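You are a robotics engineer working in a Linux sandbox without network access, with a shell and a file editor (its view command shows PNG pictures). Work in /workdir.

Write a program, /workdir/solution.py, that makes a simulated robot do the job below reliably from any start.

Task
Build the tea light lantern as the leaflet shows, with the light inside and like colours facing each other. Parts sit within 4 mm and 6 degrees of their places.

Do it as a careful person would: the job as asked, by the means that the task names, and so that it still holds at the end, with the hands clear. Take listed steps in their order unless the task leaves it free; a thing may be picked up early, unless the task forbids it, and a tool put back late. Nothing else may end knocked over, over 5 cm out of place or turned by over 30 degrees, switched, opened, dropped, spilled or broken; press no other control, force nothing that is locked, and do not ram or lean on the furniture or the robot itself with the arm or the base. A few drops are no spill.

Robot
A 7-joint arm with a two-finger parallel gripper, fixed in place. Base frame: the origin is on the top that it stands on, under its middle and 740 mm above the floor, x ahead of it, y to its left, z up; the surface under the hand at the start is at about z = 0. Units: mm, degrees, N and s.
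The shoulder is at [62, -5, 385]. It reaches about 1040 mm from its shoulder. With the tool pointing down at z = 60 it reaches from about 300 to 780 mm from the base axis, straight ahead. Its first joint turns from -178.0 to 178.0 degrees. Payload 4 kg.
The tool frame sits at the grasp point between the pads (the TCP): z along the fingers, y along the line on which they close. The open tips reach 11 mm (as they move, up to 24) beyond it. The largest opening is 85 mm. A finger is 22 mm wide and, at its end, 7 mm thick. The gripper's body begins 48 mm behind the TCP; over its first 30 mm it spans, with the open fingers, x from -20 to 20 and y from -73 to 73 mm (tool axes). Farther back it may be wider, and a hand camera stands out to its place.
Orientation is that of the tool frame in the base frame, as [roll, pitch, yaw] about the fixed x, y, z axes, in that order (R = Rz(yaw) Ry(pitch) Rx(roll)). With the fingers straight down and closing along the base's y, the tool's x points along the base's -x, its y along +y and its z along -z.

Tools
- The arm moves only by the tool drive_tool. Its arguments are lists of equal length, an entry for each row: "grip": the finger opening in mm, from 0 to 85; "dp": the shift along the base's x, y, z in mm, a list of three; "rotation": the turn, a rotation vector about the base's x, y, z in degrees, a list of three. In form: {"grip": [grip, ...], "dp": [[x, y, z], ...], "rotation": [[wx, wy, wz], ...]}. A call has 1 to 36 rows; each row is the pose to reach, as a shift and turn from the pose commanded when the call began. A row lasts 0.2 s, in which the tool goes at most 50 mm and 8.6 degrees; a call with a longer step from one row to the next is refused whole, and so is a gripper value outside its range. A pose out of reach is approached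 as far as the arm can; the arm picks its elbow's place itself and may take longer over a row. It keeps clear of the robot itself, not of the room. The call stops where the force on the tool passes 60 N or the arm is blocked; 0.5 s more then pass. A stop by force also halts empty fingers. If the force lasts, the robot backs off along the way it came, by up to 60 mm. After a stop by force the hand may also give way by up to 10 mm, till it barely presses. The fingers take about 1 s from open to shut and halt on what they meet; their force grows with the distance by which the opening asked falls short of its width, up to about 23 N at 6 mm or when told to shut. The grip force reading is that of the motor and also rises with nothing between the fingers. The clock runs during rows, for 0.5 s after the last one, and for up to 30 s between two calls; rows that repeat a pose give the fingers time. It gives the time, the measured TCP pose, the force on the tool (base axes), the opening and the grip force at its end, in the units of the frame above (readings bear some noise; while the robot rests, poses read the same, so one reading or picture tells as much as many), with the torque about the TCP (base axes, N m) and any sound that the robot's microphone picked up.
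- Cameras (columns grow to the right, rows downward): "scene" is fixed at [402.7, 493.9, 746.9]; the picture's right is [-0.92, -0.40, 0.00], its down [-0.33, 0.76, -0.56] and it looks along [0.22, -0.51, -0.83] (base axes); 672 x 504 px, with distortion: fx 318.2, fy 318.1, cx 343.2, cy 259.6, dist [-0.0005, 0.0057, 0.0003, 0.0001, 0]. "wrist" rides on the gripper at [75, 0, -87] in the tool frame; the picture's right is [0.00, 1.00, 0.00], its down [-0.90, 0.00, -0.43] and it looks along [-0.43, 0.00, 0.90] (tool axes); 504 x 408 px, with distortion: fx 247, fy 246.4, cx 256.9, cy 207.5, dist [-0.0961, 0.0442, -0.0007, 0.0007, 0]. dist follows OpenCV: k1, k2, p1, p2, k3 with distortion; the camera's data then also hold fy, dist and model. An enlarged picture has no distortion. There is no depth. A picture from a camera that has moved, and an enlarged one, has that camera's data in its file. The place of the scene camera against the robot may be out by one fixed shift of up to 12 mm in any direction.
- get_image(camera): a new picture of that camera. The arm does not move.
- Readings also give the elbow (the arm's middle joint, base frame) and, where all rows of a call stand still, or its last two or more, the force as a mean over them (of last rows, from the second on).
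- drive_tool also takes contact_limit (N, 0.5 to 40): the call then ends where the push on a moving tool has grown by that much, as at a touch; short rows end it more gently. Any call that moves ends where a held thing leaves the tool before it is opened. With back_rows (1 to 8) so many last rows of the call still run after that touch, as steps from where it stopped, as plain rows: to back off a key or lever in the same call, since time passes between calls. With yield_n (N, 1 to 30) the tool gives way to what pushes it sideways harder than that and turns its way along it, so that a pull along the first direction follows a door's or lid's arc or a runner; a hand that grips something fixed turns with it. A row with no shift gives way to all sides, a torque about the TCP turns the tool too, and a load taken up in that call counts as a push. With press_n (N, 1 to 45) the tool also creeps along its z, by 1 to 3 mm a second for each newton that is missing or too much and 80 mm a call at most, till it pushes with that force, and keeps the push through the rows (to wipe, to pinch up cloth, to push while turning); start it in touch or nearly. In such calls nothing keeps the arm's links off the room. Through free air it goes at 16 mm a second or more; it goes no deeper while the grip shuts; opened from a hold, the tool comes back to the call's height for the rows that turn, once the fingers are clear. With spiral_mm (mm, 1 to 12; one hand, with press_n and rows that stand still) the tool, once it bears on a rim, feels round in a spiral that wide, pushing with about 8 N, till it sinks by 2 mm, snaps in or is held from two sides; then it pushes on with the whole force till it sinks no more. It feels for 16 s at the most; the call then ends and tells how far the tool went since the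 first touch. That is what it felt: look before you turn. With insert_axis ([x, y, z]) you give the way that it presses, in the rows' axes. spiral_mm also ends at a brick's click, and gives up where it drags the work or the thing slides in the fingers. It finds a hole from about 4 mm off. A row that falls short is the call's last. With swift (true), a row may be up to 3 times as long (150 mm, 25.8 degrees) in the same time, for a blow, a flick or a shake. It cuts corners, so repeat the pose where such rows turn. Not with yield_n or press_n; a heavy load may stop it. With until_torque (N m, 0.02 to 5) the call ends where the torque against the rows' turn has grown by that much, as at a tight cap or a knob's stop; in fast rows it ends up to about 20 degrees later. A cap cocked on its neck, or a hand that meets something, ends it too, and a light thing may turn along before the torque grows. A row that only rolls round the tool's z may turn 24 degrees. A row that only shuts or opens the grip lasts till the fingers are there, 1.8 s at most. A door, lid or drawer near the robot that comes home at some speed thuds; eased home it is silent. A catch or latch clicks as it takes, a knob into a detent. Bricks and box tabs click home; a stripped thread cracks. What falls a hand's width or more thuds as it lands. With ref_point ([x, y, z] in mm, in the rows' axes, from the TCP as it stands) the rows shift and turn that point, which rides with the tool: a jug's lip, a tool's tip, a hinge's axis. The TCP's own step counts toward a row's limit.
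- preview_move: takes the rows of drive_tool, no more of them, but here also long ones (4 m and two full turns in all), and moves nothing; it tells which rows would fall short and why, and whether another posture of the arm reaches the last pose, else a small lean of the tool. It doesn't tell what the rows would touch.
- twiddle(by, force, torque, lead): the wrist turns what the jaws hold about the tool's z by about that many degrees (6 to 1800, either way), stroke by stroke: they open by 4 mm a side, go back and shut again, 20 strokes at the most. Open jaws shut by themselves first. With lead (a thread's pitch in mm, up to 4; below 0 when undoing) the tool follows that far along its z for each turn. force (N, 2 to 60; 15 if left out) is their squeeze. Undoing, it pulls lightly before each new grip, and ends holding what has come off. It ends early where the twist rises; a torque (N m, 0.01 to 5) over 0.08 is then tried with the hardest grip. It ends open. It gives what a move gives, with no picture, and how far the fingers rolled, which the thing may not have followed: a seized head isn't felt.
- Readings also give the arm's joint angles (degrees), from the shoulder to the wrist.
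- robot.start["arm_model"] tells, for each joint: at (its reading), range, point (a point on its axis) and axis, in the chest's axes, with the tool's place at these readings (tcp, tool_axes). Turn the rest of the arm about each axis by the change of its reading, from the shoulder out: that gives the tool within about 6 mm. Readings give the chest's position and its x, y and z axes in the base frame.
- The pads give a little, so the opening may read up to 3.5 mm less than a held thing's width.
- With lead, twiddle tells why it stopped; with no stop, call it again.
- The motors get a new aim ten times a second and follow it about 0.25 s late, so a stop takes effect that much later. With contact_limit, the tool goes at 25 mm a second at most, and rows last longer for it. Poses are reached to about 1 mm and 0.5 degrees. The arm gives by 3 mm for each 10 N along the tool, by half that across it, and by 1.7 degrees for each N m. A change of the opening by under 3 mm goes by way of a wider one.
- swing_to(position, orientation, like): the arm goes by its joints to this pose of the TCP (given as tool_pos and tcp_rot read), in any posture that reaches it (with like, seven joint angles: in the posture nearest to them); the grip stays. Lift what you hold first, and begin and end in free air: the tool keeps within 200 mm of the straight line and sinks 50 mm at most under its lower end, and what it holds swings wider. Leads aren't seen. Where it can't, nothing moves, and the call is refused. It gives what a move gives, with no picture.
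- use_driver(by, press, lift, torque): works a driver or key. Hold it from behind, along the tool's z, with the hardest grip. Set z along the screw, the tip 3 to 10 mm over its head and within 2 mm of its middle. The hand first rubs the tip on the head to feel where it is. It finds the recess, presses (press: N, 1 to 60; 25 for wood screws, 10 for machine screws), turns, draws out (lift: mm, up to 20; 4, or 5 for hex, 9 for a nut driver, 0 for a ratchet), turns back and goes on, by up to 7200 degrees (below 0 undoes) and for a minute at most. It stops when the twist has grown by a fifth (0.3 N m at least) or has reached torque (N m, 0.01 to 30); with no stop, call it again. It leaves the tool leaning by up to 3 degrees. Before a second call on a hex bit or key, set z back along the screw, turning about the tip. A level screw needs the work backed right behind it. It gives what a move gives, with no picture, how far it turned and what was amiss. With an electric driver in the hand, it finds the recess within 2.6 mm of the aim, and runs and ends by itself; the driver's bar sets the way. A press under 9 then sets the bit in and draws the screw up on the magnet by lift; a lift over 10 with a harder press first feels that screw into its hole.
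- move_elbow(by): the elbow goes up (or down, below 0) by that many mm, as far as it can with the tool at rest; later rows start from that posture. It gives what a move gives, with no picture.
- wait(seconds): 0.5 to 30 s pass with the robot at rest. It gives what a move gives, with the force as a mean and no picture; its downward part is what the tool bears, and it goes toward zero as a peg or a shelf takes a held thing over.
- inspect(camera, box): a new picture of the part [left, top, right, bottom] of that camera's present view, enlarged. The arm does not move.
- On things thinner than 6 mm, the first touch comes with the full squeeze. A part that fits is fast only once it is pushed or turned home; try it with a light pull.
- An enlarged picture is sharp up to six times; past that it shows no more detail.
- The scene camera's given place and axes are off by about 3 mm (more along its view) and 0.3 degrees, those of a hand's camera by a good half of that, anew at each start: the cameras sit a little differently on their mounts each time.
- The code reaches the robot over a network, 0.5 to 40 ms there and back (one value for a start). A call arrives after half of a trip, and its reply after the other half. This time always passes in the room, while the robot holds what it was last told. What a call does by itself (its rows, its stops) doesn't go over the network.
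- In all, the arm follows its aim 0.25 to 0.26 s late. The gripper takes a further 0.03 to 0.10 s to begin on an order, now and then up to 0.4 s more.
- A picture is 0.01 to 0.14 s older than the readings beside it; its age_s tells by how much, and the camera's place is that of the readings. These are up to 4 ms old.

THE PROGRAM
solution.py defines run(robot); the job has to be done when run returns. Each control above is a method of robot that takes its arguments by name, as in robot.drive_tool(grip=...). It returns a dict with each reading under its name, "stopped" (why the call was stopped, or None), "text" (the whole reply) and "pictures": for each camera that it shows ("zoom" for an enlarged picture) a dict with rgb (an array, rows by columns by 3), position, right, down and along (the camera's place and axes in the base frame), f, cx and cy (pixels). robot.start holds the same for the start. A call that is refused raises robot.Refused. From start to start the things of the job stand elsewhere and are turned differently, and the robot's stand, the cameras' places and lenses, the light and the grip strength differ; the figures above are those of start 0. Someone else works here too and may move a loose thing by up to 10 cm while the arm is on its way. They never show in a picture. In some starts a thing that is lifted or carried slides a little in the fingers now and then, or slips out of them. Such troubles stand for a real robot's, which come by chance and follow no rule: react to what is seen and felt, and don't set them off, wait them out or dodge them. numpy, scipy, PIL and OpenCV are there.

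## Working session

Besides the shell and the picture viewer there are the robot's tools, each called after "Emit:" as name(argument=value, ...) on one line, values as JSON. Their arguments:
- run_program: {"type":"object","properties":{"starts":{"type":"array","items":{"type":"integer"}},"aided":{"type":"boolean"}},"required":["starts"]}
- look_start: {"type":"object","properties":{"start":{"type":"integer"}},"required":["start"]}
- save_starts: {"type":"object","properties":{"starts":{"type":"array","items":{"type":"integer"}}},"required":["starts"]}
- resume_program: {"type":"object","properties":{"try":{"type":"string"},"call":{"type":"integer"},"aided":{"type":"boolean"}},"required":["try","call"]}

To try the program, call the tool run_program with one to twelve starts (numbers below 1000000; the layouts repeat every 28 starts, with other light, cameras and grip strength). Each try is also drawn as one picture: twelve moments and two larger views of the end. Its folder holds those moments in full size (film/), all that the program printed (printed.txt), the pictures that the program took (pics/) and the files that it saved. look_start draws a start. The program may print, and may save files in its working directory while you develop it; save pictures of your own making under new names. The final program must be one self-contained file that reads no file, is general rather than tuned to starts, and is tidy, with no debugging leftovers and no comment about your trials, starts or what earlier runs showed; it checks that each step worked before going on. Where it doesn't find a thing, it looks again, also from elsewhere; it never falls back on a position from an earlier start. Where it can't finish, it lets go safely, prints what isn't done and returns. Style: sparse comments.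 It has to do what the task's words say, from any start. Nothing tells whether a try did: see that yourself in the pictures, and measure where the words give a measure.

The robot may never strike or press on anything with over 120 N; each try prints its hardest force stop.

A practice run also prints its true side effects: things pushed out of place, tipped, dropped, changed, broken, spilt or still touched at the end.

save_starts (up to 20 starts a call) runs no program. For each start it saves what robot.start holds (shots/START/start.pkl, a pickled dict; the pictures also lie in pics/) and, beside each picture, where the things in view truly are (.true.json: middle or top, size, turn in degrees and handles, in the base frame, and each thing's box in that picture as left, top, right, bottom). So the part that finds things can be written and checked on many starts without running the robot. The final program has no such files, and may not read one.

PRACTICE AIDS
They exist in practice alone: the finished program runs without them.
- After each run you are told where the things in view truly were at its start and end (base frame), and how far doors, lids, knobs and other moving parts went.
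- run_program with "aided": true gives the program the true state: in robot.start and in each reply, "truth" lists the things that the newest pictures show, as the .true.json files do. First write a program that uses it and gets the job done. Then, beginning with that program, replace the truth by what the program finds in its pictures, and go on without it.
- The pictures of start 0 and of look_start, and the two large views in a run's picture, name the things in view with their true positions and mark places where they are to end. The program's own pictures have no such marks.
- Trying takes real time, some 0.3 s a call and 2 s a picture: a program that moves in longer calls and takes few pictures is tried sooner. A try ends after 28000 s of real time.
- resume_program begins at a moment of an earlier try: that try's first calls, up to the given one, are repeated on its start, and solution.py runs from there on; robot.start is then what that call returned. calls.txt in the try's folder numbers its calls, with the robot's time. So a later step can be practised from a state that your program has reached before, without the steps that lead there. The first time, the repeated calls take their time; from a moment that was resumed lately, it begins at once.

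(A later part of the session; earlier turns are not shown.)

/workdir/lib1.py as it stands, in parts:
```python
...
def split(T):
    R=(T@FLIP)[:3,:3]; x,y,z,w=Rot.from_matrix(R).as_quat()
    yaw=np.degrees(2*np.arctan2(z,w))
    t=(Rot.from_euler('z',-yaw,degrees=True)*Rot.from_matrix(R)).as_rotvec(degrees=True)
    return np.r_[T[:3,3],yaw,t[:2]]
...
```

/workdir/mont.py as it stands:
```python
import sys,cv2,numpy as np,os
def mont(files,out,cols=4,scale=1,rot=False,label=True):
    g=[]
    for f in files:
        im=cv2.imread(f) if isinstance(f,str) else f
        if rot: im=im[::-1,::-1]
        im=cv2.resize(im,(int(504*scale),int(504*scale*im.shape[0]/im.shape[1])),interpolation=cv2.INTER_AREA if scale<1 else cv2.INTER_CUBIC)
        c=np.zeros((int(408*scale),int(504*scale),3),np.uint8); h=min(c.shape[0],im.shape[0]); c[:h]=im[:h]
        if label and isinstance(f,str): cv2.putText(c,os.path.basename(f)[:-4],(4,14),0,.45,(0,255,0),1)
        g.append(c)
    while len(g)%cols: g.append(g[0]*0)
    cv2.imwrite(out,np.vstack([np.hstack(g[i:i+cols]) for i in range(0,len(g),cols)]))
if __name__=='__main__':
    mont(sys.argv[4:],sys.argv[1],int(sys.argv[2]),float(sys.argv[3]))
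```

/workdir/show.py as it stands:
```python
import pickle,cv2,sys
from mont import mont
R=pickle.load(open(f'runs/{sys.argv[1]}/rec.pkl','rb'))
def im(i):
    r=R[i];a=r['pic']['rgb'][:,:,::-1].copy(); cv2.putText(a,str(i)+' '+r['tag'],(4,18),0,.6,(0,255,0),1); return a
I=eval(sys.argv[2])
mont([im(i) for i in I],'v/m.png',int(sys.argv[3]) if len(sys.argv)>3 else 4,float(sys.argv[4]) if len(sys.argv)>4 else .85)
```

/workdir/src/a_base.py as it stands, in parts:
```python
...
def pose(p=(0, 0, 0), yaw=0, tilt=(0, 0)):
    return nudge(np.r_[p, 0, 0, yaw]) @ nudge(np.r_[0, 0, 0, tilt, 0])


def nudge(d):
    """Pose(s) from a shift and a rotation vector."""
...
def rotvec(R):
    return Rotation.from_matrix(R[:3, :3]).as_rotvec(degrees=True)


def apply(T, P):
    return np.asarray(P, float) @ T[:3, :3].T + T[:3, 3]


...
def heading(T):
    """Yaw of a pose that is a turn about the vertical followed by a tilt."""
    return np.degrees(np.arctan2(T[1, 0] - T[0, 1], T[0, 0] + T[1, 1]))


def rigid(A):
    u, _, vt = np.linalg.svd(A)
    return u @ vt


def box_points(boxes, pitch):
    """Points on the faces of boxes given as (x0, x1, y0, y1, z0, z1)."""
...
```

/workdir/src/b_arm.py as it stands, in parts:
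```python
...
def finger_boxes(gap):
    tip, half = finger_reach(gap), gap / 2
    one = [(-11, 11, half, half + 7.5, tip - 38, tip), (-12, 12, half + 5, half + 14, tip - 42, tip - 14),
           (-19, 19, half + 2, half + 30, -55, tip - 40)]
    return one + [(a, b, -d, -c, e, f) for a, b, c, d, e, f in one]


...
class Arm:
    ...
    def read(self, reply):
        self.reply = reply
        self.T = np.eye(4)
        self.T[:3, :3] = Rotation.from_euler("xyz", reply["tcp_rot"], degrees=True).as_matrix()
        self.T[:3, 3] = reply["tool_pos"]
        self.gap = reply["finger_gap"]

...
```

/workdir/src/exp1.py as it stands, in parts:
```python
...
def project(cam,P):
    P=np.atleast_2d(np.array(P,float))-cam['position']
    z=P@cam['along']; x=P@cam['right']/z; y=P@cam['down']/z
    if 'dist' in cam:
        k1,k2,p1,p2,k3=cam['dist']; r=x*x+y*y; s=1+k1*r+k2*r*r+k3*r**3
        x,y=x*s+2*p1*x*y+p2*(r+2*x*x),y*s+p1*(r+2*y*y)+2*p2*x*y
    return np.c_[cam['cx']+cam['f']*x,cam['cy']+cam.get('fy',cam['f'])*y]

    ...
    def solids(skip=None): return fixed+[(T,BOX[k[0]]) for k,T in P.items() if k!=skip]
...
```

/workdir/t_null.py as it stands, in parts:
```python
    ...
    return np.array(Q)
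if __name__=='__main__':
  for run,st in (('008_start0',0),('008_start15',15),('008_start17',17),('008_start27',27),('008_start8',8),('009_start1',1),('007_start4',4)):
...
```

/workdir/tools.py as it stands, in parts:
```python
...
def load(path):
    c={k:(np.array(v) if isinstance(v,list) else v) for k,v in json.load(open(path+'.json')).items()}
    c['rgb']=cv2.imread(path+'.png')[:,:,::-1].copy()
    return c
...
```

View /workdir/v/m.png

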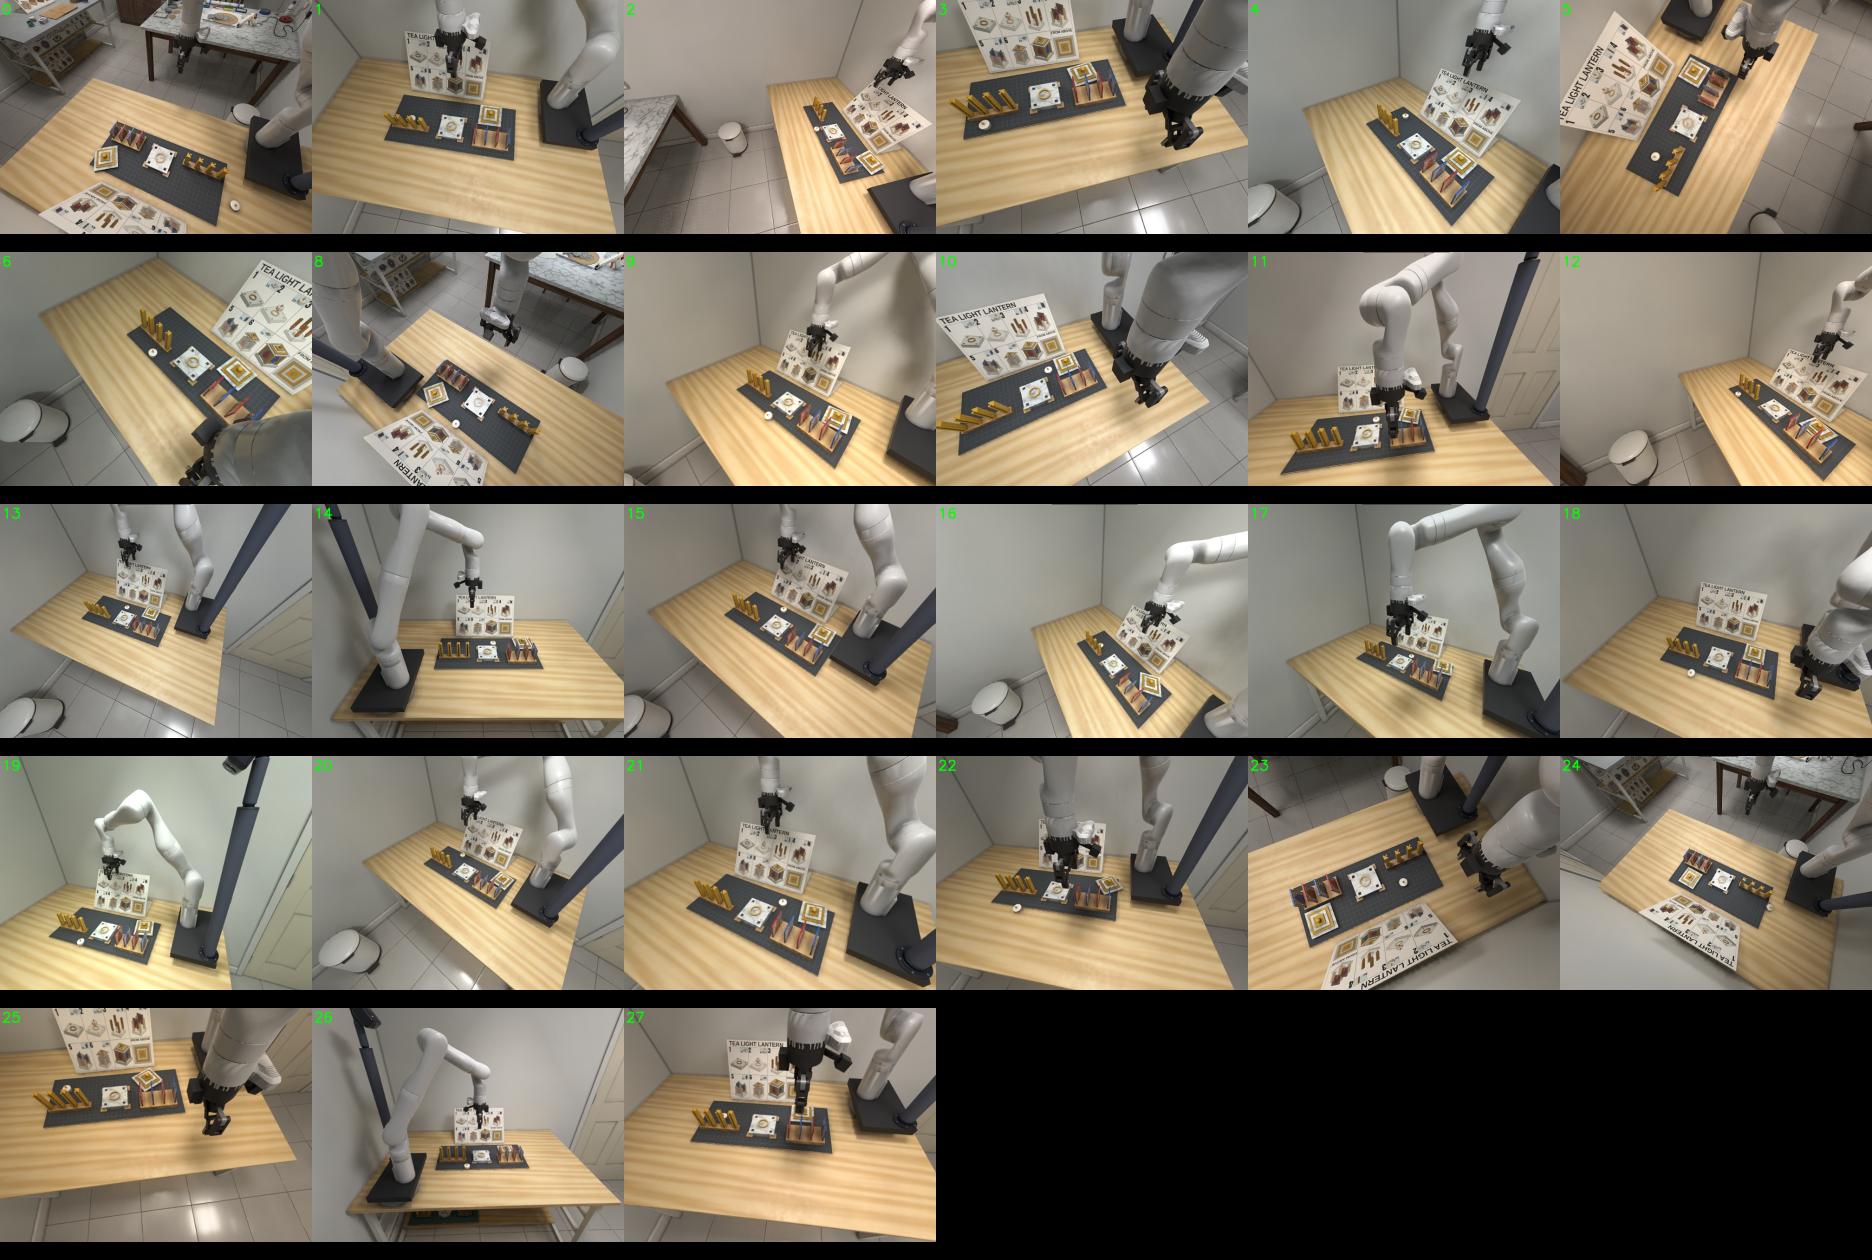

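```bash
cd /workdir; python3 show.py 010_start9 "[84,85,86,87,88,89,90,91]" 4 .9; python3 - <<'E'
import pickle,cv2,numpy as np
from mont import mont
out=[]
for run,I in (('010_start8',None),('010_start1',None),('010_start27',None)):
    R=pickle.load(open(f'runs/{run}/rec.pkl','rb'))
    print(run,len(R),[(i,r['tag']) for i,r in enumerate(R) if 'seen' in r['tag'] or 'lost' in r['tag']])
E
```

```text
010_start8 89 [(8, 'light seen'), (16, 'post seen'), (24, 'post seen'), (32, 'post seen'), (40, 'post seen'), (49, 'window seen'), (57, 'window seen'), (65, 'window seen'), (73, 'window seen'), (81, 'roof seen')]
010_start1 55 [(8, 'light seen'), (16, 'post seen'), (24, 'post seen'), (32, 'post seen'), (40, 'post seen'), (49, 'window seen'), (54, 'lost')]
010_start27 55 [(8, 'light seen'), (16, 'post seen'), (24, 'post seen'), (32, 'post seen'), (40, 'post seen'), (49, 'window seen'), (54, 'lost')]
```

View /workdir/v/m.png

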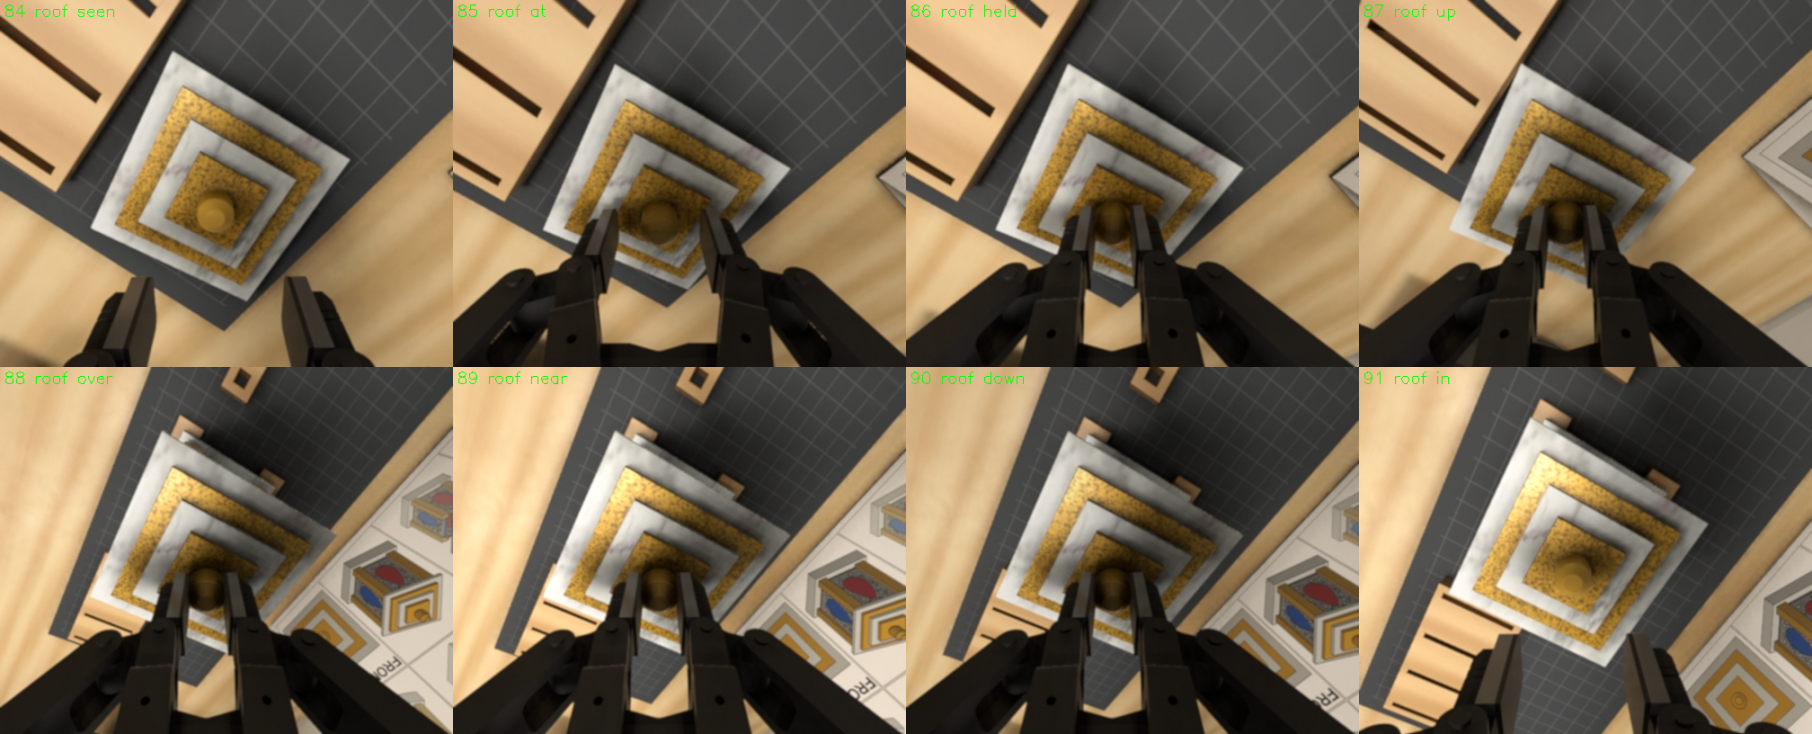

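```bash
cd /workdir; cat > src/c_vision.py <<'E'

# ---------------------------------------------------------------- seeing

WHITE, GOLD, RED, BLUE, DARK = range(5)


def unit(v):
    return v / (norm(v, axis=-1, keepdims=True) + 1e-9)


def ramp(x, zero, one):
    return np.clip((x - zero) / (one - zero), 0, 1)


def tones(rgb):
    """How white, gold, red, blue and dark each pixel is, from 0 to 1."""
    r, g, b = cv2.split(rgb + 5)
    warm, ruddy = (r - b) / (r + b), (r - g) / (r + g)
    white = ramp(np.log(b), 3.3, 5.4) * ramp(abs(warm - 0.03), 0.3, 0.08)
    gold = ramp(warm, 0.15, 0.55) * ramp(ruddy, 0.45, 0.3)
    dark = ramp(np.log(r), 5.2, 4.0) * ramp(abs(warm), 0.3, 0.12)
    return np.dstack([white, gold, ramp(ruddy, 0.18, 0.45), ramp(-warm, 0.06, 0.3), dark])


def sample(image, uv):
    flat = uv.reshape(len(uv), -1, 2).astype(np.float32)
    found = cv2.remap(image, flat, None, cv2.INTER_LINEAR, borderMode=cv2.BORDER_REPLICATE)
    return found.reshape(uv.shape[:-1] + image.shape[2:])


def blocked(eye, points, solids):
    """Which points lie behind one of the solids."""
    hidden = np.zeros(len(points), bool)
    for T, b in solids:
        origin = (eye - T[:3, 3]) @ T[:3, :3]
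        ray = (points - eye) @ T[:3, :3] + 1e-9
        lo, hi = (np.array(b[::2]) - origin) / ray, (np.array(b[1::2]) - origin) / ray
        enter, leave = np.minimum(lo, hi).max(1), np.maximum(lo, hi).min(1)
        hidden |= (enter < leave) & (enter < 1) & (leave > 0)
    return hidden


class View:
    """A picture, its camera (corrected by `mount`) and the solids that may hide things in it."""

    def __init__(self, picture, mount=np.zeros(6), screens=()):
        self.lens, self.screens = picture, list(screens)
        self.given = pose(picture["position"])
        self.given[:3, :3] = rigid(np.array([picture[k] for k in ("right", "down", "along")]).T)
        self.T = self.given @ nudge(mount)
        self.rgb = cv2.GaussianBlur(picture["rgb"].astype(np.float32), (0, 0), 0.7)
        self.tones = tones(self.rgb)
        self.size = np.array(self.rgb.shape[1::-1])

    def project(self, P, T=None):
        T, lens = self.T if T is None else T, self.lens
        Q = (P - T[:3, 3]) @ T[:3, :3]
        x, y = np.moveaxis(Q[..., :2] / np.maximum(Q[..., 2:], 1), -1, 0)
        if lens.get("dist") is not None:
            k1, k2, p1, p2, k3 = lens["dist"]
            r = np.minimum(x * x + y * y, 3)
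            s = 1 + r * (k1 + r * (k2 + r * k3))
            x, y = x * s + 2 * p1 * x * y + p2 * (r + 2 * x * x), y * s + 2 * p2 * x * y + p1 * (r + 2 * y * y)
        return np.stack([lens["cx"] + lens["f"] * x, lens["cy"] + lens.get("fy", lens["f"]) * y], -1)

    def inside(self, uv, border=3):
        return ((uv > border) & (uv < self.size - 1 - border)).all(-1)

    def scale(self, P):
        """Pixels per millimetre at a point."""
        return self.lens["f"] / max((P - self.T[:3, 3]) @ self.T[:3, 2], 20)

    def shows(self, P):
        return self.inside(self.project(P)) & ~blocked(self.T[:3, 3], P, self.screens)

    def edges(self, shape, T, others=()):
        """The shape's samples that can be seen at a pose: rows, outward steps and which are outline."""
        eye = apply(inv(T), self.T[:3, 3])
        P, along, one, two = (shape.rows[:, k:k + 3] for k in (0, 3, 6, 9))
        sight = unit(eye - P)
        a, b = (one * sight).sum(1), (two * sight).sum(1)
        smooth = ~along.any(1)
        along = np.where(smooth[:, None], np.cross(one, sight), along)
        across = unit(np.cross(along, sight))
        across *= np.sign((across * (one + two)).sum(1, keepdims=True))
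        seen = np.where(smooth, abs(a) < 0.08, np.maximum(a, b) > 0.04) & (abs((along * sight).sum(1)) < 0.999)
        seen &= ~blocked(eye, P + 0.6 * sight + 0.3 * (one + two), [(np.eye(4), box) for box in shape.boxes])
        seen &= self.shows(apply(T, P)) & ~blocked(self.T[:3, 3], apply(T, P + sight), others)
        outline = smooth | (np.minimum(a, b) < 0.04)
        return shape.rows[seen], across[seen], outline[seen]

    def profiles(self, P, outward, tone, outline, offsets):
        """Evidence for an edge at pixel offsets across each sample, and the plain gradient there."""
        uv = self.project(P)
        normal = unit(self.project(P + 0.1 * outward) - uv)
        at = uv[:, None] + offsets[:, None] * normal[:, None]
        side = normal[:, None, ::-1] * (1.2, -1.2)
        near, far = (sum(sample(self.rgb, at + k * normal[:, None] + j * side) for j in (-1, 0, 1)) / 3
                     for k in (-0.8, 0.8))
        gradient = norm(far - near, axis=-1)
        strength = gradient / (gradient + 5 + 0.03 * (near + far).sum(-1))
        inner, outer = (sample(self.tones, at + k * normal[:, None])[np.arange(len(P)), :, tone] for k in (-2.5, 2.5))
        agreement = np.where(outline[:, None], 0.6 + 0.4 * np.clip(3 * (inner - outer), -1.3, 1), 0.7)
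        return uv, normal, strength * agreement, gradient


def rough_scores(view, shape, guess, poses, others):
    """How well the colours inside and outside a shape's outline agree with each pose."""
    rows, outward, outline = view.edges(shape, guess, others)
    rows, outward = rows[outline], outward[outline]
    if len(rows) < 6:
        return np.zeros(len(poses))
    scores = 0
    for depth in (0.9, 2.2):
        for sign in (1, -1):
            P = (rows[:, :3] - sign * depth * outward) @ poses[:, :3, :3].transpose(0, 2, 1) + poses[:, None, :3, 3]
            found = sample(view.tones, view.project(P))[:, np.arange(len(rows)), rows[:, 12].astype(int)]
            scores = scores + sign * found @ rows[:, 13]
    return scores / rows[:, 13].sum()


def refine(views, shape, guess, pivot, sigma, d, others=(), reaches=(2.5, 1.5, 0.8, 0.4, 0.3)):
    """Moves a shape's edges onto those of the pictures, from the change d of `guess` about `pivot`.

    With twelve values in sigma and d, the last six change the camera's mount.
    Returns the change, the mean evidence along the edges and the share of the outline found.
    """
    def placed(d):
        return pivot @ nudge(d[:6]) @ inv(pivot) @ guess

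    def camera(view, d):
        return view.given @ nudge(d[6:]) if len(d) > 6 else view.T

    def misses(d, matches):
        T = placed(d)
        return np.concatenate([((view.project(apply(T, P), camera(view, d)) - uv) * normal).sum(1) / noise
                               for view, P, uv, normal, noise in matches])

    for reach in reaches + (0,):
        T, matches, weights, marks = placed(d), [], [], []
        for view in views:
            view.T = camera(view, d)
            rows, outward, outline = view.edges(shape, T, others)
            if not len(rows):
                continue
            P = apply(T, rows[:, :3])
            scale = view.scale(P.mean(0))
            span = max(reach * scale, 2) + 1
            offsets = np.linspace(-span, span, 2 * int(min(2 * span, 24)) + 1)
            uv, normal, evidence, gradient = view.profiles(
                P, outward @ T[:3, :3].T, rows[:, 12].astype(int), outline, offsets)
            before, here, after = gradient[:, :-2], gradient[:, 1:-1], gradient[:, 2:]
            merit = evidence[:, 1:-1] * (1 - 0.4 * (offsets[1:-1] / span) ** 2) * (here >= np.maximum(before, after))
            pick = np.arange(len(P)), merit.argmax(1)
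            vertex = (before - after)[pick] / np.minimum(2 * (before - 2 * here + after)[pick], -1e-6)
            offset = offsets[1:-1][pick[1]] + np.clip(vertex, -1, 1) * (offsets[1] - offsets[0])
            noise = 0.35 + 0.08 * scale
            matches.append((view, rows[:, :3], uv + offset[:, None] * normal, normal, noise))
            weights.append(rows[:, 13] * ramp(merit[pick], 0.08, 0.45))
            marks.append(np.c_[merit[pick] / (1 + (offset / noise / 2.5) ** 4), rows[:, 13], outline])
        if not matches:
            return d, 0, 0
        if not reach:
            merit, weight, outline = np.vstack(marks).T
            found = weight * outline @ ramp(merit, 0.1, 0.25) / max(weight @ outline, 2)
            return d, weight @ merit / max(weight.sum(), 2), found
        r = misses(d, matches)
        J = np.stack([(misses(d + 0.01 * e, matches) - r) / 0.01 for e in np.eye(len(d))], 1)
        step = np.zeros(len(d))
        for width in max(1, 3 * reach) * np.array([3, 2, 1, 1, 1]):
            w = np.concatenate(weights) / (1 + ((r + J @ step) / width) ** 2) ** 2
            step = -np.linalg.solve(J.T * w @ J + np.diag(sigma ** -2.0), J.T * w @ r + d / sigma ** 2)
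        d = d + step


def locate(views, shape, guess, sigma, pivot=None, others=(), tries=5):
    """The pose near `guess` that fits the pictures best, and the share of its outline that is there."""
    pivot, sigma = guess if pivot is None else pivot, np.array(sigma, float)
    dice = np.random.default_rng(0)
    draws = dice.normal(size=(3000, 6)) * dice.uniform(0.1, 1.3, (3000, 1))
    poses = pivot @ nudge(draws * sigma) @ inv(pivot) @ guess
    scores = sum(rough_scores(view, shape, guess, poses, others) for view in views) / len(views)
    scores -= 0.01 * (draws ** 2).sum(1)
    corners = np.c_[box_points(shape.boxes[:1], 500), np.ones(8)].T
    starts = [np.zeros(6)]
    for _ in range(tries - 1):
        best = scores.argmax()
        starts.append(draws[best] * sigma)
        scores[norm((poses - poses[best]) @ corners, axis=1).max(1) < 3] = -9
    fits = [refine(views, shape, guess, pivot, sigma, d, others) for d in starts]
    d, _, found = max(fits, key=lambda fit: fit[1] - 0.002 * norm(fit[0] / sigma) ** 2)
    return pivot @ nudge(d) @ inv(pivot) @ guess, found

E
cat > src/b_shapes.py <<'E'

# ---------------------------------------------------------------- the parts

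WHITE, GOLD, RED, BLUE, DARK = range(5)


def unit(v):
    return v / (norm(v, axis=-1, keepdims=True) + 1e-9)


def edge(a, b, one, two, tone, count=None):
    """Samples along an edge: point, direction, the normals of its two faces, tone and weight."""
    count = count or int(np.clip(norm(b - a) / 4, 3, 10))
    points = a + (b - a) * ((np.arange(count) + 1) / (count + 1))[:, None]
    weight = 0.3 if count == 1 else 1.5 / count ** 0.7
    return np.c_[points, np.tile(np.r_[unit(b - a), one, two, tone, weight], (count, 1))]


def sides(outline):
    ahead = np.roll(outline, -1, 0)
    return ahead, unit(np.c_[(ahead - outline)[:, ::-1] * (1, -1), np.zeros(len(outline))])


def rim(outline, z, tone, up=1):
    """The level edges of an outline, which runs anticlockwise round a body, clockwise round a hole."""
    count = 1 if len(outline) > 20 else None
    return np.vstack([edge(np.r_[a, z], np.r_[b, z], (0, 0, up), n, tone, count)
                      for a, b, n in zip(outline, *sides(outline))])


def prism(outline, z0, z1, tone):
    normals = sides(outline)[1]
    rails = [edge(np.r_[a, z0], np.r_[a, z1], m, n, tone)
             for a, m, n in zip(outline, np.roll(normals, 1, 0), normals) if np.cross(m, n)[2] > 0]
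    return np.vstack(rails + [rim(outline, z0, tone, -1), rim(outline, z1, tone)])


def lathe(profile, tone):
    """Samples of a smooth round surface through (radius, height) pairs; they have no direction."""
    rows, ring = [], circle(1, 48)
    for (r0, z0), (r1, z1) in zip(profile, profile[1:]):
        n = unit(np.c_[ring * (z1 - z0), np.full(48, r0 - r1)])
        rows.append(np.c_[ring * (r0 + r1) / 2, np.full(48, (z0 + z1) / 2), 0 * n, n, n, np.tile([tone, 0.4], (48, 1))])
    return np.vstack(rows)


def circle(radius, count=48):
    angles = np.arange(count) * 2 * np.pi / count
    return radius * np.c_[np.cos(angles), np.sin(angles)]


def oblong(a, b=None):
    return np.array([[1, -1], [1, 1], [-1, 1], [-1, -1]]) * np.array([a, b or a], float)


def block(a, z0, z1):
    return -a, a, -a, a, z0, z1


class Shape:
    """Edge samples, the box that holds the part and boxes within it that hide its own edges."""

    def __init__(self, bounds, boxes, *rows):
        self.bounds, self.boxes, self.rows = bounds, boxes, np.vstack(rows)


PLINTH_TOP, SPACING = 32, 42
GROOVED = np.array([(-9, -9), (9, -9), (9, -3.1), (4.5, -3.1), (4.5, 3.1), (9, 3.1), (9, 9), (3.1, 9),
                    (3.1, 4.5), (-3.1, 4.5), (-3.1, 9), (-9, 9)])
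STEPS = [(58, 8, 14, WHITE), (48, 14, 20, GOLD), (37, 20, 26, WHITE), (26, 26, 32, GOLD)]

PLINTH = Shape(block(67, 0, 38), [block(58, 8, 32)], rim(oblong(58), 32, WHITE),
               rim(circle(25.5), 38, GOLD), rim(circle(20.5)[::-1], 38, GOLD),
               *[rim(oblong(6.25)[::-1] + c, 32, WHITE) for c in oblong(SPACING)])
LIGHT = Shape(block(19, 0, 38), [block(13, 0, 18)], rim(circle(19), 0, WHITE, -1), rim(circle(19), 18, WHITE),
              lathe([(19, 3), (19, 9), (19, 15)], WHITE),
              lathe([(2.5, 21), (4, 24), (4.5, 27), (4, 30), (3, 33), (1.6, 36), (0, 38)], GOLD))
POST = Shape(block(9, -17, 100), [(-9, 4.5, -9, 4.5, 0, 100), (3.1, 9, 3.1, 9, 0, 100), (-9, 9, -9, -3.1, 0, 100),
                                  (-9, -3.1, -9, 9, 0, 100), block(6, -15, 0)],
             prism(GROOVED, 0, 100, GOLD), rim(oblong(6), -15, GOLD, -1))
PANEL_BOX = (-37, 37, -2.5, 2.5, 0, 99)
PANELS = {tone: Shape(PANEL_BOX, [PANEL_BOX], prism(oblong(37, 2.5), 0, 99, tone)) for tone in (RED, BLUE)}
ROOF = Shape(block(58, 0, 50), [block(*s[:3]) for s in STEPS] + [block(9, 32, 48)],
             prism(oblong(58), 8, 14, WHITE), *[rim(oblong(a), z, tone) for a, _, z, tone in STEPS[1:]])

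E
python3 - <<'E'
s=open('/workdir/src/c_vision.py').read()
s=s.replace('''WHITE, GOLD, RED, BLUE, DARK = range(5)


def unit(v):
    return v / (norm(v, axis=-1, keepdims=True) + 1e-9)


''','')
s=s.replace("box_points(shape.boxes[:1], 500)","box_points([shape.bounds], 500)")
open('/workdir/src/c_vision.py','w').write(s)
E
cat > dev.py <<'E'
import pickle,sys,time,os,glob
for f in ('a_base','b_arm','b_shapes','c_vision','d_find'):
    if os.path.exists(f'/workdir/src/{f}.py'): exec(compile(open(f'/workdir/src/{f}.py').read(),f'src/{f}.py','exec'))
from mont import mont
np.set_printoptions(precision=2,suppress=True,linewidth=220)
def recs(run): return pickle.load(open(f'/workdir/runs/{run}/rec.pkl','rb'))
def hand(r): return [(r['T'],b) for b in finger_boxes(r['gap'])+[(-22,22,-45,45,-90,-48)]]
def overlay(view,shape,T,k=2,others=(),text='',crop=False):
    im=cv2.resize(view.lens['rgb'][:,:,::-1],None,fx=k,fy=k,interpolation=cv2.INTER_CUBIC)
    im=(255*(im/255.)**.7).astype(np.uint8)
    rows,out,ol=view.edges(shape,T,others)
    uv=(view.project(apply(T,rows[:,:3]))+.5)*k-.5
    for p,o in zip(uv,ol): cv2.circle(im,tuple((p*16).astype(int)),20,(0,255,0) if o else (255,255,0),-1,cv2.LINE_AA,4)
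    cv2.putText(im,text,(4,24),0,.7,(255,255,255),2)
    return im
def d6(A,B):
    D=inv(A)@B; return np.r_[D[:3,3],rotvec(D)]
def calib(R):
    V=[View(r['pic'],screens=hand(r)) for r in R if r['tag']=='plinth']; K=R[0]['K']
    sig=np.array([5,5,1.5,.15,.15,2, 2,2,2,.3,.3,.3])
    d,e,f=refine(V,PLINTH,K,K,sig,np.zeros(12),reaches=(4,3,2,1,.5,.3,.3))
    return V,K@nudge(d[:6]),d[6:],e,f
E
cat > t1.py <<'E'
from dev import *
for run in ('010_start1','010_start9','010_start27','010_start8'):
    R=recs(run); t=time.time(); V,K,m,e,f=calib(R); print(run,d6(R[0]['K'],K),m,e,f,time.time()-t)
    for v in V:
        T,f=locate([v],PLINTH,K,(2,2,1.5,.2,.2,1)); print('   ',d6(K,T),f)
mont([overlay(v,PLINTH,K) for v in V[:4]],'v/m.png',2,1.7)
E
python3 t1.py
```

```text
010_start1 [ 0.03  0.03 -0.07  0.03 -0.01 -0.17] [ 0.24 -1.49  1.09 -0.07 -0.18  0.01] 0.5344636375985529 0.891816877679263 0.8613893985748291
    [-0.01  0.03 -0.05 -0.03  0.03  0.04] 0.8676345836425792
    [-0.01  0.   -0.08 -0.03 -0.02 -0.02] 0.8161187680552086
    [ 0.04 -0.03 -0.05  0.    0.04  0.01] 0.9699228371567461
    [-0.03 -0.03 -0.08  0.    0.01 -0.02] 0.9391293093188441
    [-0.03 -0.06  0.18 -0.    0.01  0.02] 0.8746032370921338
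010_start9 [-0.21 -0.22  0.43 -0.02  0.02  0.34] [ 0.24 -1.32 -1.87  0.08  0.16 -0.09] 0.4909134615725792 0.8612664758057165 0.5419247150421143
    [ 0.1  -0.    0.06 -0.04  0.04  0.05] 0.8607213874297405
    [-0.09  0.04 -0.08  0.04  0.03 -0.04] 0.7397108456388327
    [ 0.07 -0.05 -0.05  0.    0.05  0.  ] 0.9672729040431312
    [-0.06 -0.02  0.14 -0.04  0.06  0.01] 0.8487226146822346
    [-0.07  0.02 -0.07 -0.01 -0.    0.03] 0.8631567213322701
010_start27 [ 0.21 -0.09  0.94 -0.11 -0.02 -0.02] [-0.88 -0.02  0.6  -0.27 -0.18 -0.19] 0.5214838201044686 0.8983748999055894 0.3573575019836426
    [ 0.1  -0.03  0.06 -0.05  0.02  0.03] 0.8884808915546808
    [ 0.02 -0.06  0.12  0.04 -0.   -0.03] 0.8095635418280046
    [-0.03  0.01 -0.08  0.02  0.04 -0.  ] 0.9816570216756856
    [-0.04  0.08  0.13  0.02  0.05 -0.01] 0.9014379412520185
    [ 0.02  0.05 -0.09 -0.04 -0.    0.01] 0.8792668479042378
010_start8 [ 0.15 -0.03  0.71 -0.08 -0.06 -0.  ] [ 0.72 -0.51 -4.14  0.06 -0.01 -0.09] 0.5174124702838634 0.8891387292951852 0.3269946575164795
    [ 0.04 -0.03  0.08 -0.06  0.01  0.01] 0.8561211899413685
    [ 0.07 -0.13  0.2   0.03 -0.05 -0.03] 0.8346091916913901
    [-0.04  0.05 -0.16  0.03  0.03 -0.01] 0.980866053398676
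    [-0.01  0.1   0.12  0.07  0.04 -0.01] 0.8931559451949569
    [ 0.05 -0.02 -0.01 -0.06 -0.01 -0.  ] 0.8753430336650573
```

View /workdir/v/m.png

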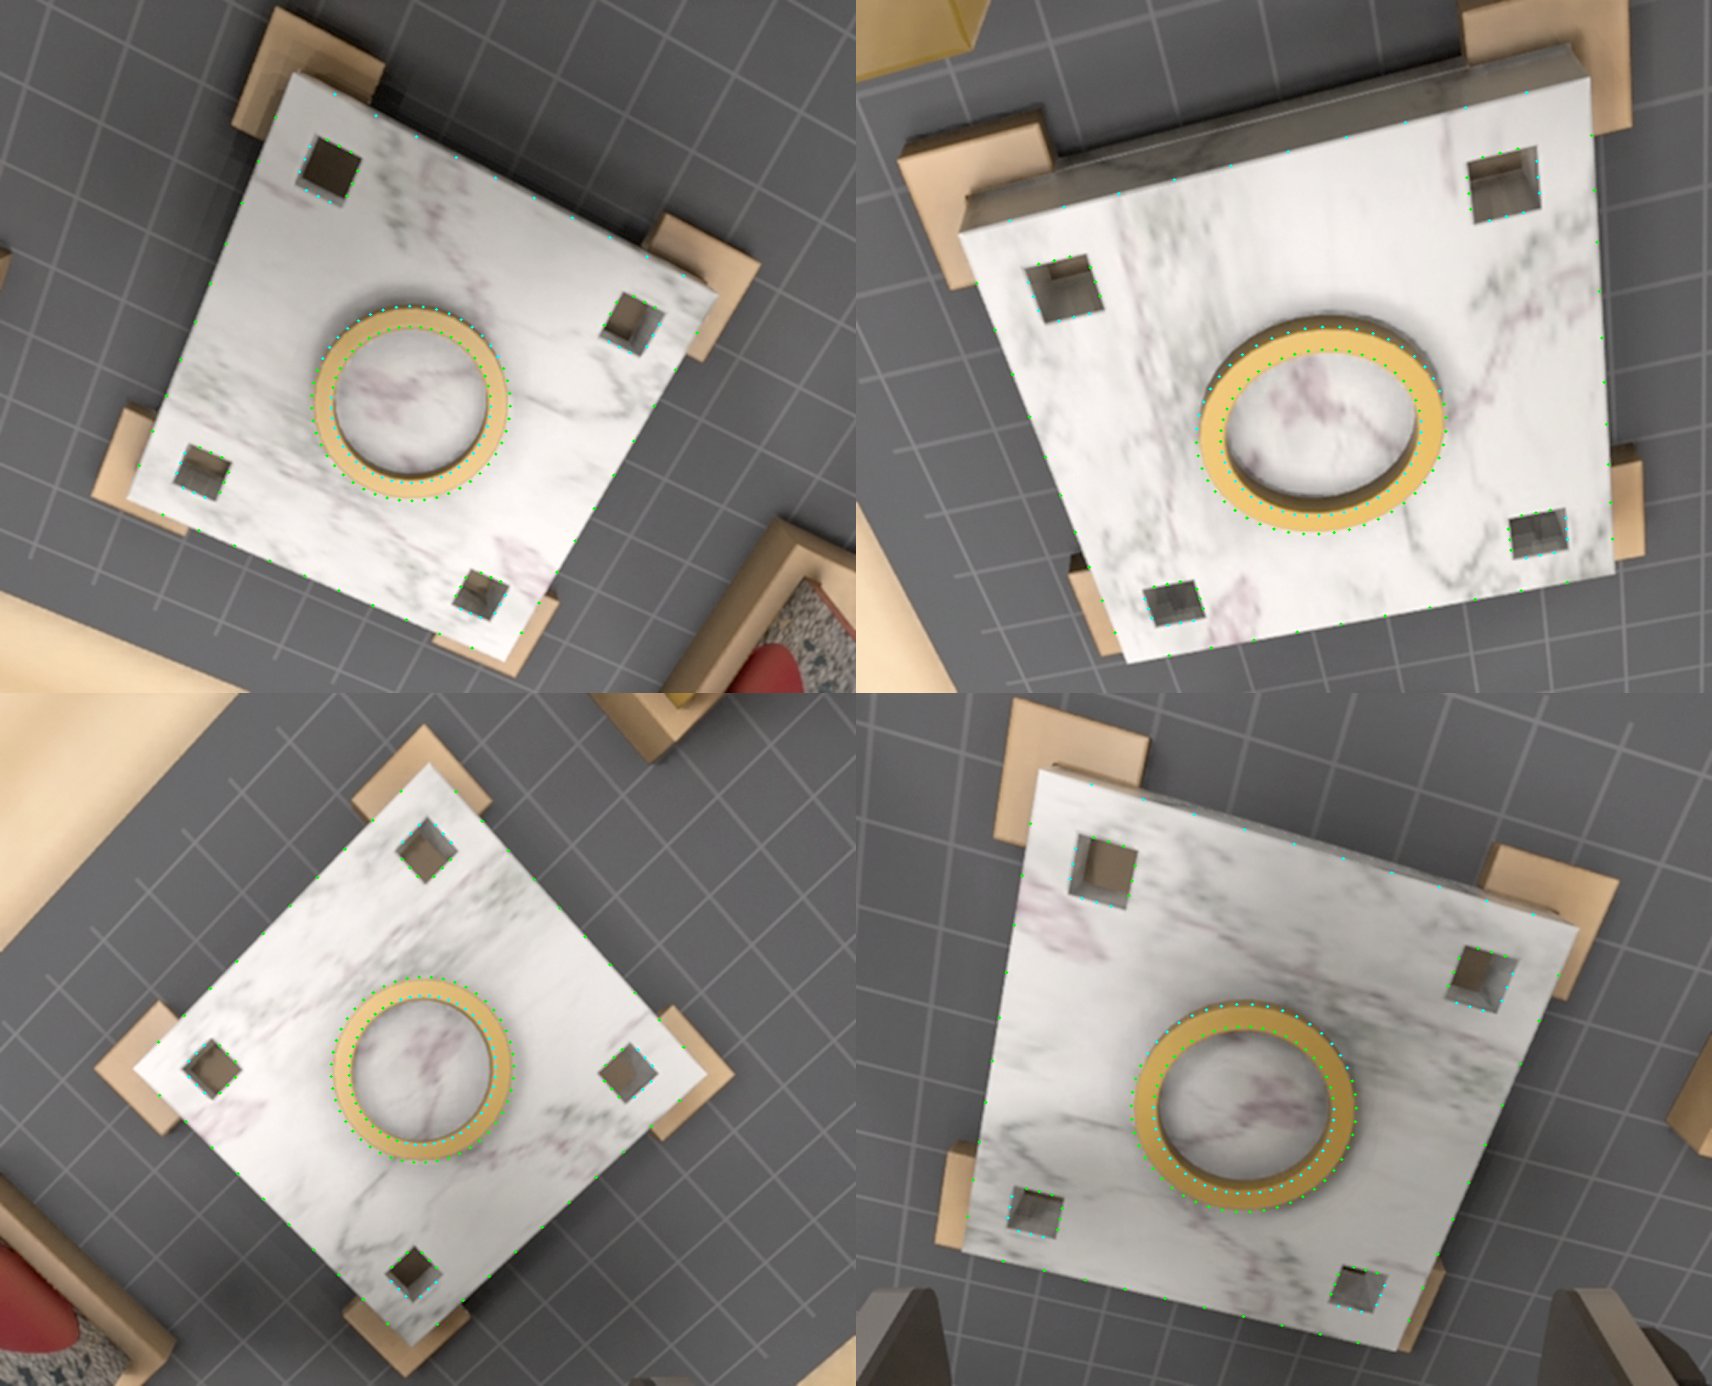

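```bash
cd /workdir; cat > dimfit.py <<'E'
from dev import *
def matches(view,shape,T,reach):
    n=len(shape.rows); sh=Shape(shape.bounds,shape.boxes,np.c_[shape.rows,np.arange(n)])
    rows,out,ol=view.edges(sh,T); P=apply(T,rows[:,:3]); sc=view.scale(P.mean(0)); span=max(reach*sc,2)+1
    off=np.linspace(-span,span,61)
    uv,nrm,ev,g=view.profiles(P,out@T[:3,:3].T,rows[:,12].astype(int),ol,off)
    m=ev[:,1:-1]*(1-.4*(off[1:-1]/span)**2)*(g[:,1:-1]>=np.maximum(g[:,:-2],g[:,2:]))
    k=m.argmax(1); ok=m.max(1)>.25
    return rows[ok,14].astype(int),(uv+off[1:-1][k][:,None]*nrm)[ok],nrm[ok]
def dimfit(make,x0,cases,reaches=(2,1.5,1,.6,.5),xs=3):
    """cases: (views,T,sigma)"""
    x0=np.array(x0,float); n=len(x0); L=[len(c[2]) for c in cases]; o=np.cumsum([n]+L); z=np.r_[x0,np.zeros(sum(L))]
    for reach in reaches:
        sh=make(z[:n]); M=[]
        for c,(V,T,s) in enumerate(cases):
            d=z[o[c]:o[c+1]]
            for v in V:
                if len(d)>6: v.T=v.given@nudge(d[6:])
                M.append((c,v)+matches(v,sh,T@nudge(d[:6]),reach))
        def res(z):
            sh=make(z[:n]); r=[(z[:n]-x0)/xs*.3]
            for c,v,i,uv,nr in M:
                d=z[o[c]:o[c+1]]; C=v.given@nudge(d[6:]) if len(d)>6 else v.T
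                r.append(((v.project(apply(cases[c][1]@nudge(d[:6]),sh.rows[i,:3]),C)-uv)*nr).sum(1))
            r+= [np.tile(z[o[c]:o[c+1]]/np.array(cases[c][2])*.3,8) for c in range(len(cases))]
            return np.concatenate(r)
        r=least_squares(res,z,loss='cauchy',f_scale=.5,max_nfev=15); z=r.x
        print(z[:n],np.median(abs(r.fun)))
    return z[:n],[z[o[c]:o[c+1]] for c in range(len(cases))]
if __name__=='__main__':
    def make(x):
        return Shape(block(67, 0, 38), [block(57.5, 8, 31.8)], rim(oblong(x[0]), 32, WHITE),
               rim(circle(x[1]), x[3], GOLD), rim(circle(x[2])[::-1], x[3], GOLD),
               *[rim(oblong(x[4])[::-1] + c, 32, WHITE) for c in oblong(x[5])])
    C=[]
    for run in ('010_start1','010_start9','010_start27','010_start8'):
        R=recs(run); V,K,m,e,f=calib(R); K[2,3]=0; C.append((V,pose(K[:3,3],heading(K)),[5,5,3,.3,.3,2,3,3,3,.5,.5,.5]))
        for v in V: v.given=v.T.copy()
    x,D=dimfit(make,[58,25,20,38,6.25,42],C)
    for d in D: print(d)
E
python3 dimfit.py
```

```text
[58.07 24.97 19.81 37.9   6.18 41.99] 0.16349506578666323
[58.07 24.96 19.8  37.91  6.18 41.98] 0.1592195606617558
[58.07 24.96 19.8  37.9   6.17 41.98] 0.1383765309222429
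[58.07 24.97 19.8  37.89  6.17 41.99] 0.16206445543387638
[58.08 24.97 19.8  37.89  6.17 41.99] 0.17957410894578066
[-0.    0.02 -0.16 -0.01 -0.09 -0.07  0.13 -0.04  0.07 -0.   -0.04  0.05]
[ 0.03 -0.02  0.38 -0.03 -0.08 -0.06 -0.    0.17  0.01  0.04 -0.01  0.06]
[ 0.02 -0.03  1.1  -0.14 -0.07 -0.04  0.05  0.14 -0.11  0.02 -0.02  0.04]
[ 0.04 -0.03  0.9  -0.08 -0.13 -0.12  0.21  0.25 -0.16  0.05 -0.07  0.09]
```

```bash
cd /workdir; sed -i 's/rim(circle(25.5), 38, GOLD), rim(circle(20.5)\[::-1\], 38, GOLD)/rim(circle(25), 38, GOLD), rim(circle(19.8)[::-1], 38, GOLD)/; s/\[block(58, 8, 32)\]/[block(57.5, 8, 31.8)]/' src/b_shapes.py; cat > t2.py <<'E'
from dimfit import *
for run in ('010_start1','010_start9','010_start27','010_start8'):
    R=recs(run); V,K,m,e,f=calib(R); K0=R[0]['K']
    print(run,[ (round(v.lens['f']),round(v.lens['cx'],1),round(v.lens['cy'],1)) for v in V])
    V2=[View(r['pic'],m,screens=hand(r)) for r in R if r['tag']=='over']
    for name,VV in (('zoom',V),('all',V+V2)):
      M=[(v,)+matches(v,PLINTH,K,.6) for v in VV]
      for free in ([1e-4,1e-4,1e-6],[3,3,1e-6],[1e-4,1e-4,.02],[3,3,.02]):
        def res(z):
            r=[z[12:]/free,z[:12]/np.array([5,5,3,.3,.3,2,3,3,3,.5,.5,.5])*.3]
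            for v,i,uv,nr in M:
                c=np.array([v.lens['cx'],v.lens['cy']]); p=v.project(apply(K0@nudge(z[:6]),PLINTH.rows[i,:3]),v.given@nudge(z[6:12]))
                r.append((((p-c)*(1+z[14])+c+z[12:14]-uv)*nr).sum(1))
            return np.concatenate(r)
        r=least_squares(res,np.r_[d6(K0,K),m,0,0,0],loss='cauchy',f_scale=.5,x_scale='jac'); print('  ',name,r.x*np.r_[np.ones(14),100],round(r.cost,1))
E
python3 t2.py
```

```text
010_start1 [(644, 243.4, 357.7), (814, 174.2, 341.8), (539, 190.8, 325.7), (486, 234.4, 273.3), (491, 235.8, 270.2)]
   zoom [ 0.03  0.04 -0.21 -0.   -0.1  -0.25  0.37 -1.47  1.26 -0.06 -0.22  0.08  0.    0.    0.  ] 30.1
   zoom [ 0.03  0.02 -0.14 -0.01 -0.12 -0.35  0.67 -1.36  1.2  -0.04 -0.24  0.16  0.65  0.08  0.  ] 29.3
   zoom [ 0.04  0.04 -0.22 -0.   -0.12 -0.25  0.36 -1.43  0.94 -0.05 -0.22  0.08  0.    0.    0.15] 30.0
   zoom [ 0.04  0.02 -0.11 -0.01 -0.14 -0.33  0.64 -1.26  0.75 -0.04 -0.23  0.14  0.65  0.24  0.19] 29.1
   all [ 0.03  0.04 -0.26 -0.01 -0.1  -0.16  0.18 -1.52  1.36 -0.06 -0.17 -0.01 -0.    0.    0.  ] 69.8
   all [ 0.02  0.06 -0.21  0.   -0.09 -0.13  0.17 -1.52  1.29 -0.09 -0.17 -0.04 -0.07  0.21  0.  ] 69.1
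   all [ 0.04  0.04 -0.28 -0.01 -0.13 -0.16  0.19 -1.43  0.88 -0.04 -0.17 -0.   -0.    0.    0.22] 69.3
   all [ 0.03  0.06 -0.22  0.01 -0.12 -0.13  0.18 -1.43  0.72 -0.07 -0.17 -0.04 -0.06  0.24  0.26] 68.4
010_start9 [(635, 244.0, 350.1), (839, 144.7, 340.0), (548, 185.2, 321.8), (472, 236.8, 269.4), (472, 236.3, 268.5)]
   zoom [-0.16 -0.25  0.28 -0.05 -0.13  0.25  0.28 -1.17 -1.71  0.12  0.14 -0.    0.    0.    0.  ] 42.4
   zoom [-0.15 -0.28  0.4  -0.07 -0.15  0.2   0.51 -0.99 -1.81  0.13  0.13  0.04  0.5   0.25  0.  ] 41.9
   zoom [-0.14 -0.24  0.24 -0.05 -0.16  0.26  0.24 -1.06 -2.5   0.15  0.15 -0.01  0.    0.    0.37] 42.0
   zoom [-0.13 -0.27  0.48 -0.07 -0.19  0.25  0.41 -0.69 -2.91  0.15  0.15 -0.01  0.47  0.64  0.45] 41.3
   all [-0.16 -0.29  0.35 -0.1  -0.14  0.14  0.33 -1.13 -1.74  0.13  0.12  0.11  0.   -0.    0.  ] 98.3
   all [-0.16 -0.3   0.32 -0.1  -0.14  0.13  0.34 -1.13 -1.71  0.14  0.12  0.12  0.03 -0.1   0.  ] 98.2
   all [-0.14 -0.29  0.33 -0.1  -0.17  0.13  0.32 -0.97 -2.55  0.17  0.12  0.12  0.   -0.    0.36] 97.5
   all [-0.14 -0.3   0.32 -0.1  -0.17  0.13  0.32 -0.97 -2.52  0.17  0.12  0.13  0.04 -0.04  0.35] 97.5
010_start27 [(643, 244.7, 356.0), (807, 174.4, 347.0), (543, 189.3, 323.8), (486, 233.3, 270.9), (489, 232.5, 269.5)]
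   zoom [ 0.23 -0.13  1.   -0.16 -0.09 -0.08 -0.82  0.15  0.62 -0.23 -0.2  -0.14 -0.   -0.    0.  ] 30.9
   zoom [ 0.23 -0.09  0.76 -0.15 -0.06  0.01 -1.22 -0.21  0.86 -0.23 -0.19 -0.21 -0.98 -0.66  0.  ] 28.7
   zoom [ 0.24 -0.12  0.97 -0.17 -0.12 -0.07 -0.86  0.22 -0.   -0.21 -0.19 -0.15 -0.   -0.    0.31] 30.5
   zoom [ 0.24 -0.09  0.78 -0.15 -0.08  0.03 -1.26 -0.08  0.31 -0.22 -0.18 -0.22 -0.98 -0.5   0.24] 28.4
   all [ 0.19 -0.14  0.99 -0.18 -0.08 -0.03 -1.11 -0.06  0.73 -0.28 -0.12 -0.16 -0.   -0.    0.  ] 74.3
   all [ 0.23 -0.1   0.88 -0.15 -0.08 -0.03 -1.01 -0.04  0.76 -0.24 -0.2  -0.17 -0.53 -0.29  0.  ] 68.0
   all [ 0.21 -0.14  0.96 -0.18 -0.12 -0.03 -1.13  0.12 -0.26 -0.24 -0.12 -0.16 -0.   -0.    0.45] 72.2
   all [ 0.25 -0.1   0.87 -0.16 -0.11 -0.03 -1.03  0.1  -0.03 -0.21 -0.19 -0.17 -0.51 -0.25  0.36] 66.7
010_start8 [(660, 241.9, 357.1), (761, 187.9, 340.3), (533, 184.6, 320.6), (517, 230.7, 270.8), (512, 226.9, 269.5)]
   zoom [ 0.2  -0.06  0.79 -0.11 -0.14 -0.14  0.96 -0.26 -4.17  0.11 -0.08  0.02 -0.   -0.    0.  ] 32.5
   zoom [ 0.2  -0.01  0.25 -0.09 -0.09 -0.01  0.37 -1.05 -3.58  0.16 -0.08 -0.07 -1.62 -1.87  0.  ] 27.9
   zoom [ 0.21 -0.06  0.77 -0.12 -0.16 -0.14  0.94 -0.2  -4.64  0.13 -0.07  0.02 -0.   -0.    0.22] 32.2
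   zoom [ 0.2  -0.01  0.25 -0.09 -0.1  -0.01  0.37 -1.01 -3.81  0.16 -0.08 -0.08 -1.6  -1.84  0.11] 27.8
   all [ 0.17 -0.04  0.75 -0.11 -0.13 -0.06  0.75 -0.51 -4.06  0.05 -0.02 -0.04 -0.   -0.    0.  ] 72.8
   all [ 0.21 -0.04  0.66 -0.1  -0.14 -0.08  0.85 -0.46 -4.    0.11 -0.08 -0.03 -0.35 -0.34  0.  ] 69.0
   all [ 0.18 -0.05  0.72 -0.12 -0.16 -0.06  0.74 -0.34 -4.99  0.1  -0.02 -0.04 -0.   -0.    0.41] 71.1
   all [ 0.22 -0.04  0.65 -0.11 -0.16 -0.08  0.84 -0.33 -4.72  0.14 -0.08 -0.03 -0.33 -0.3   0.32] 68.0
```

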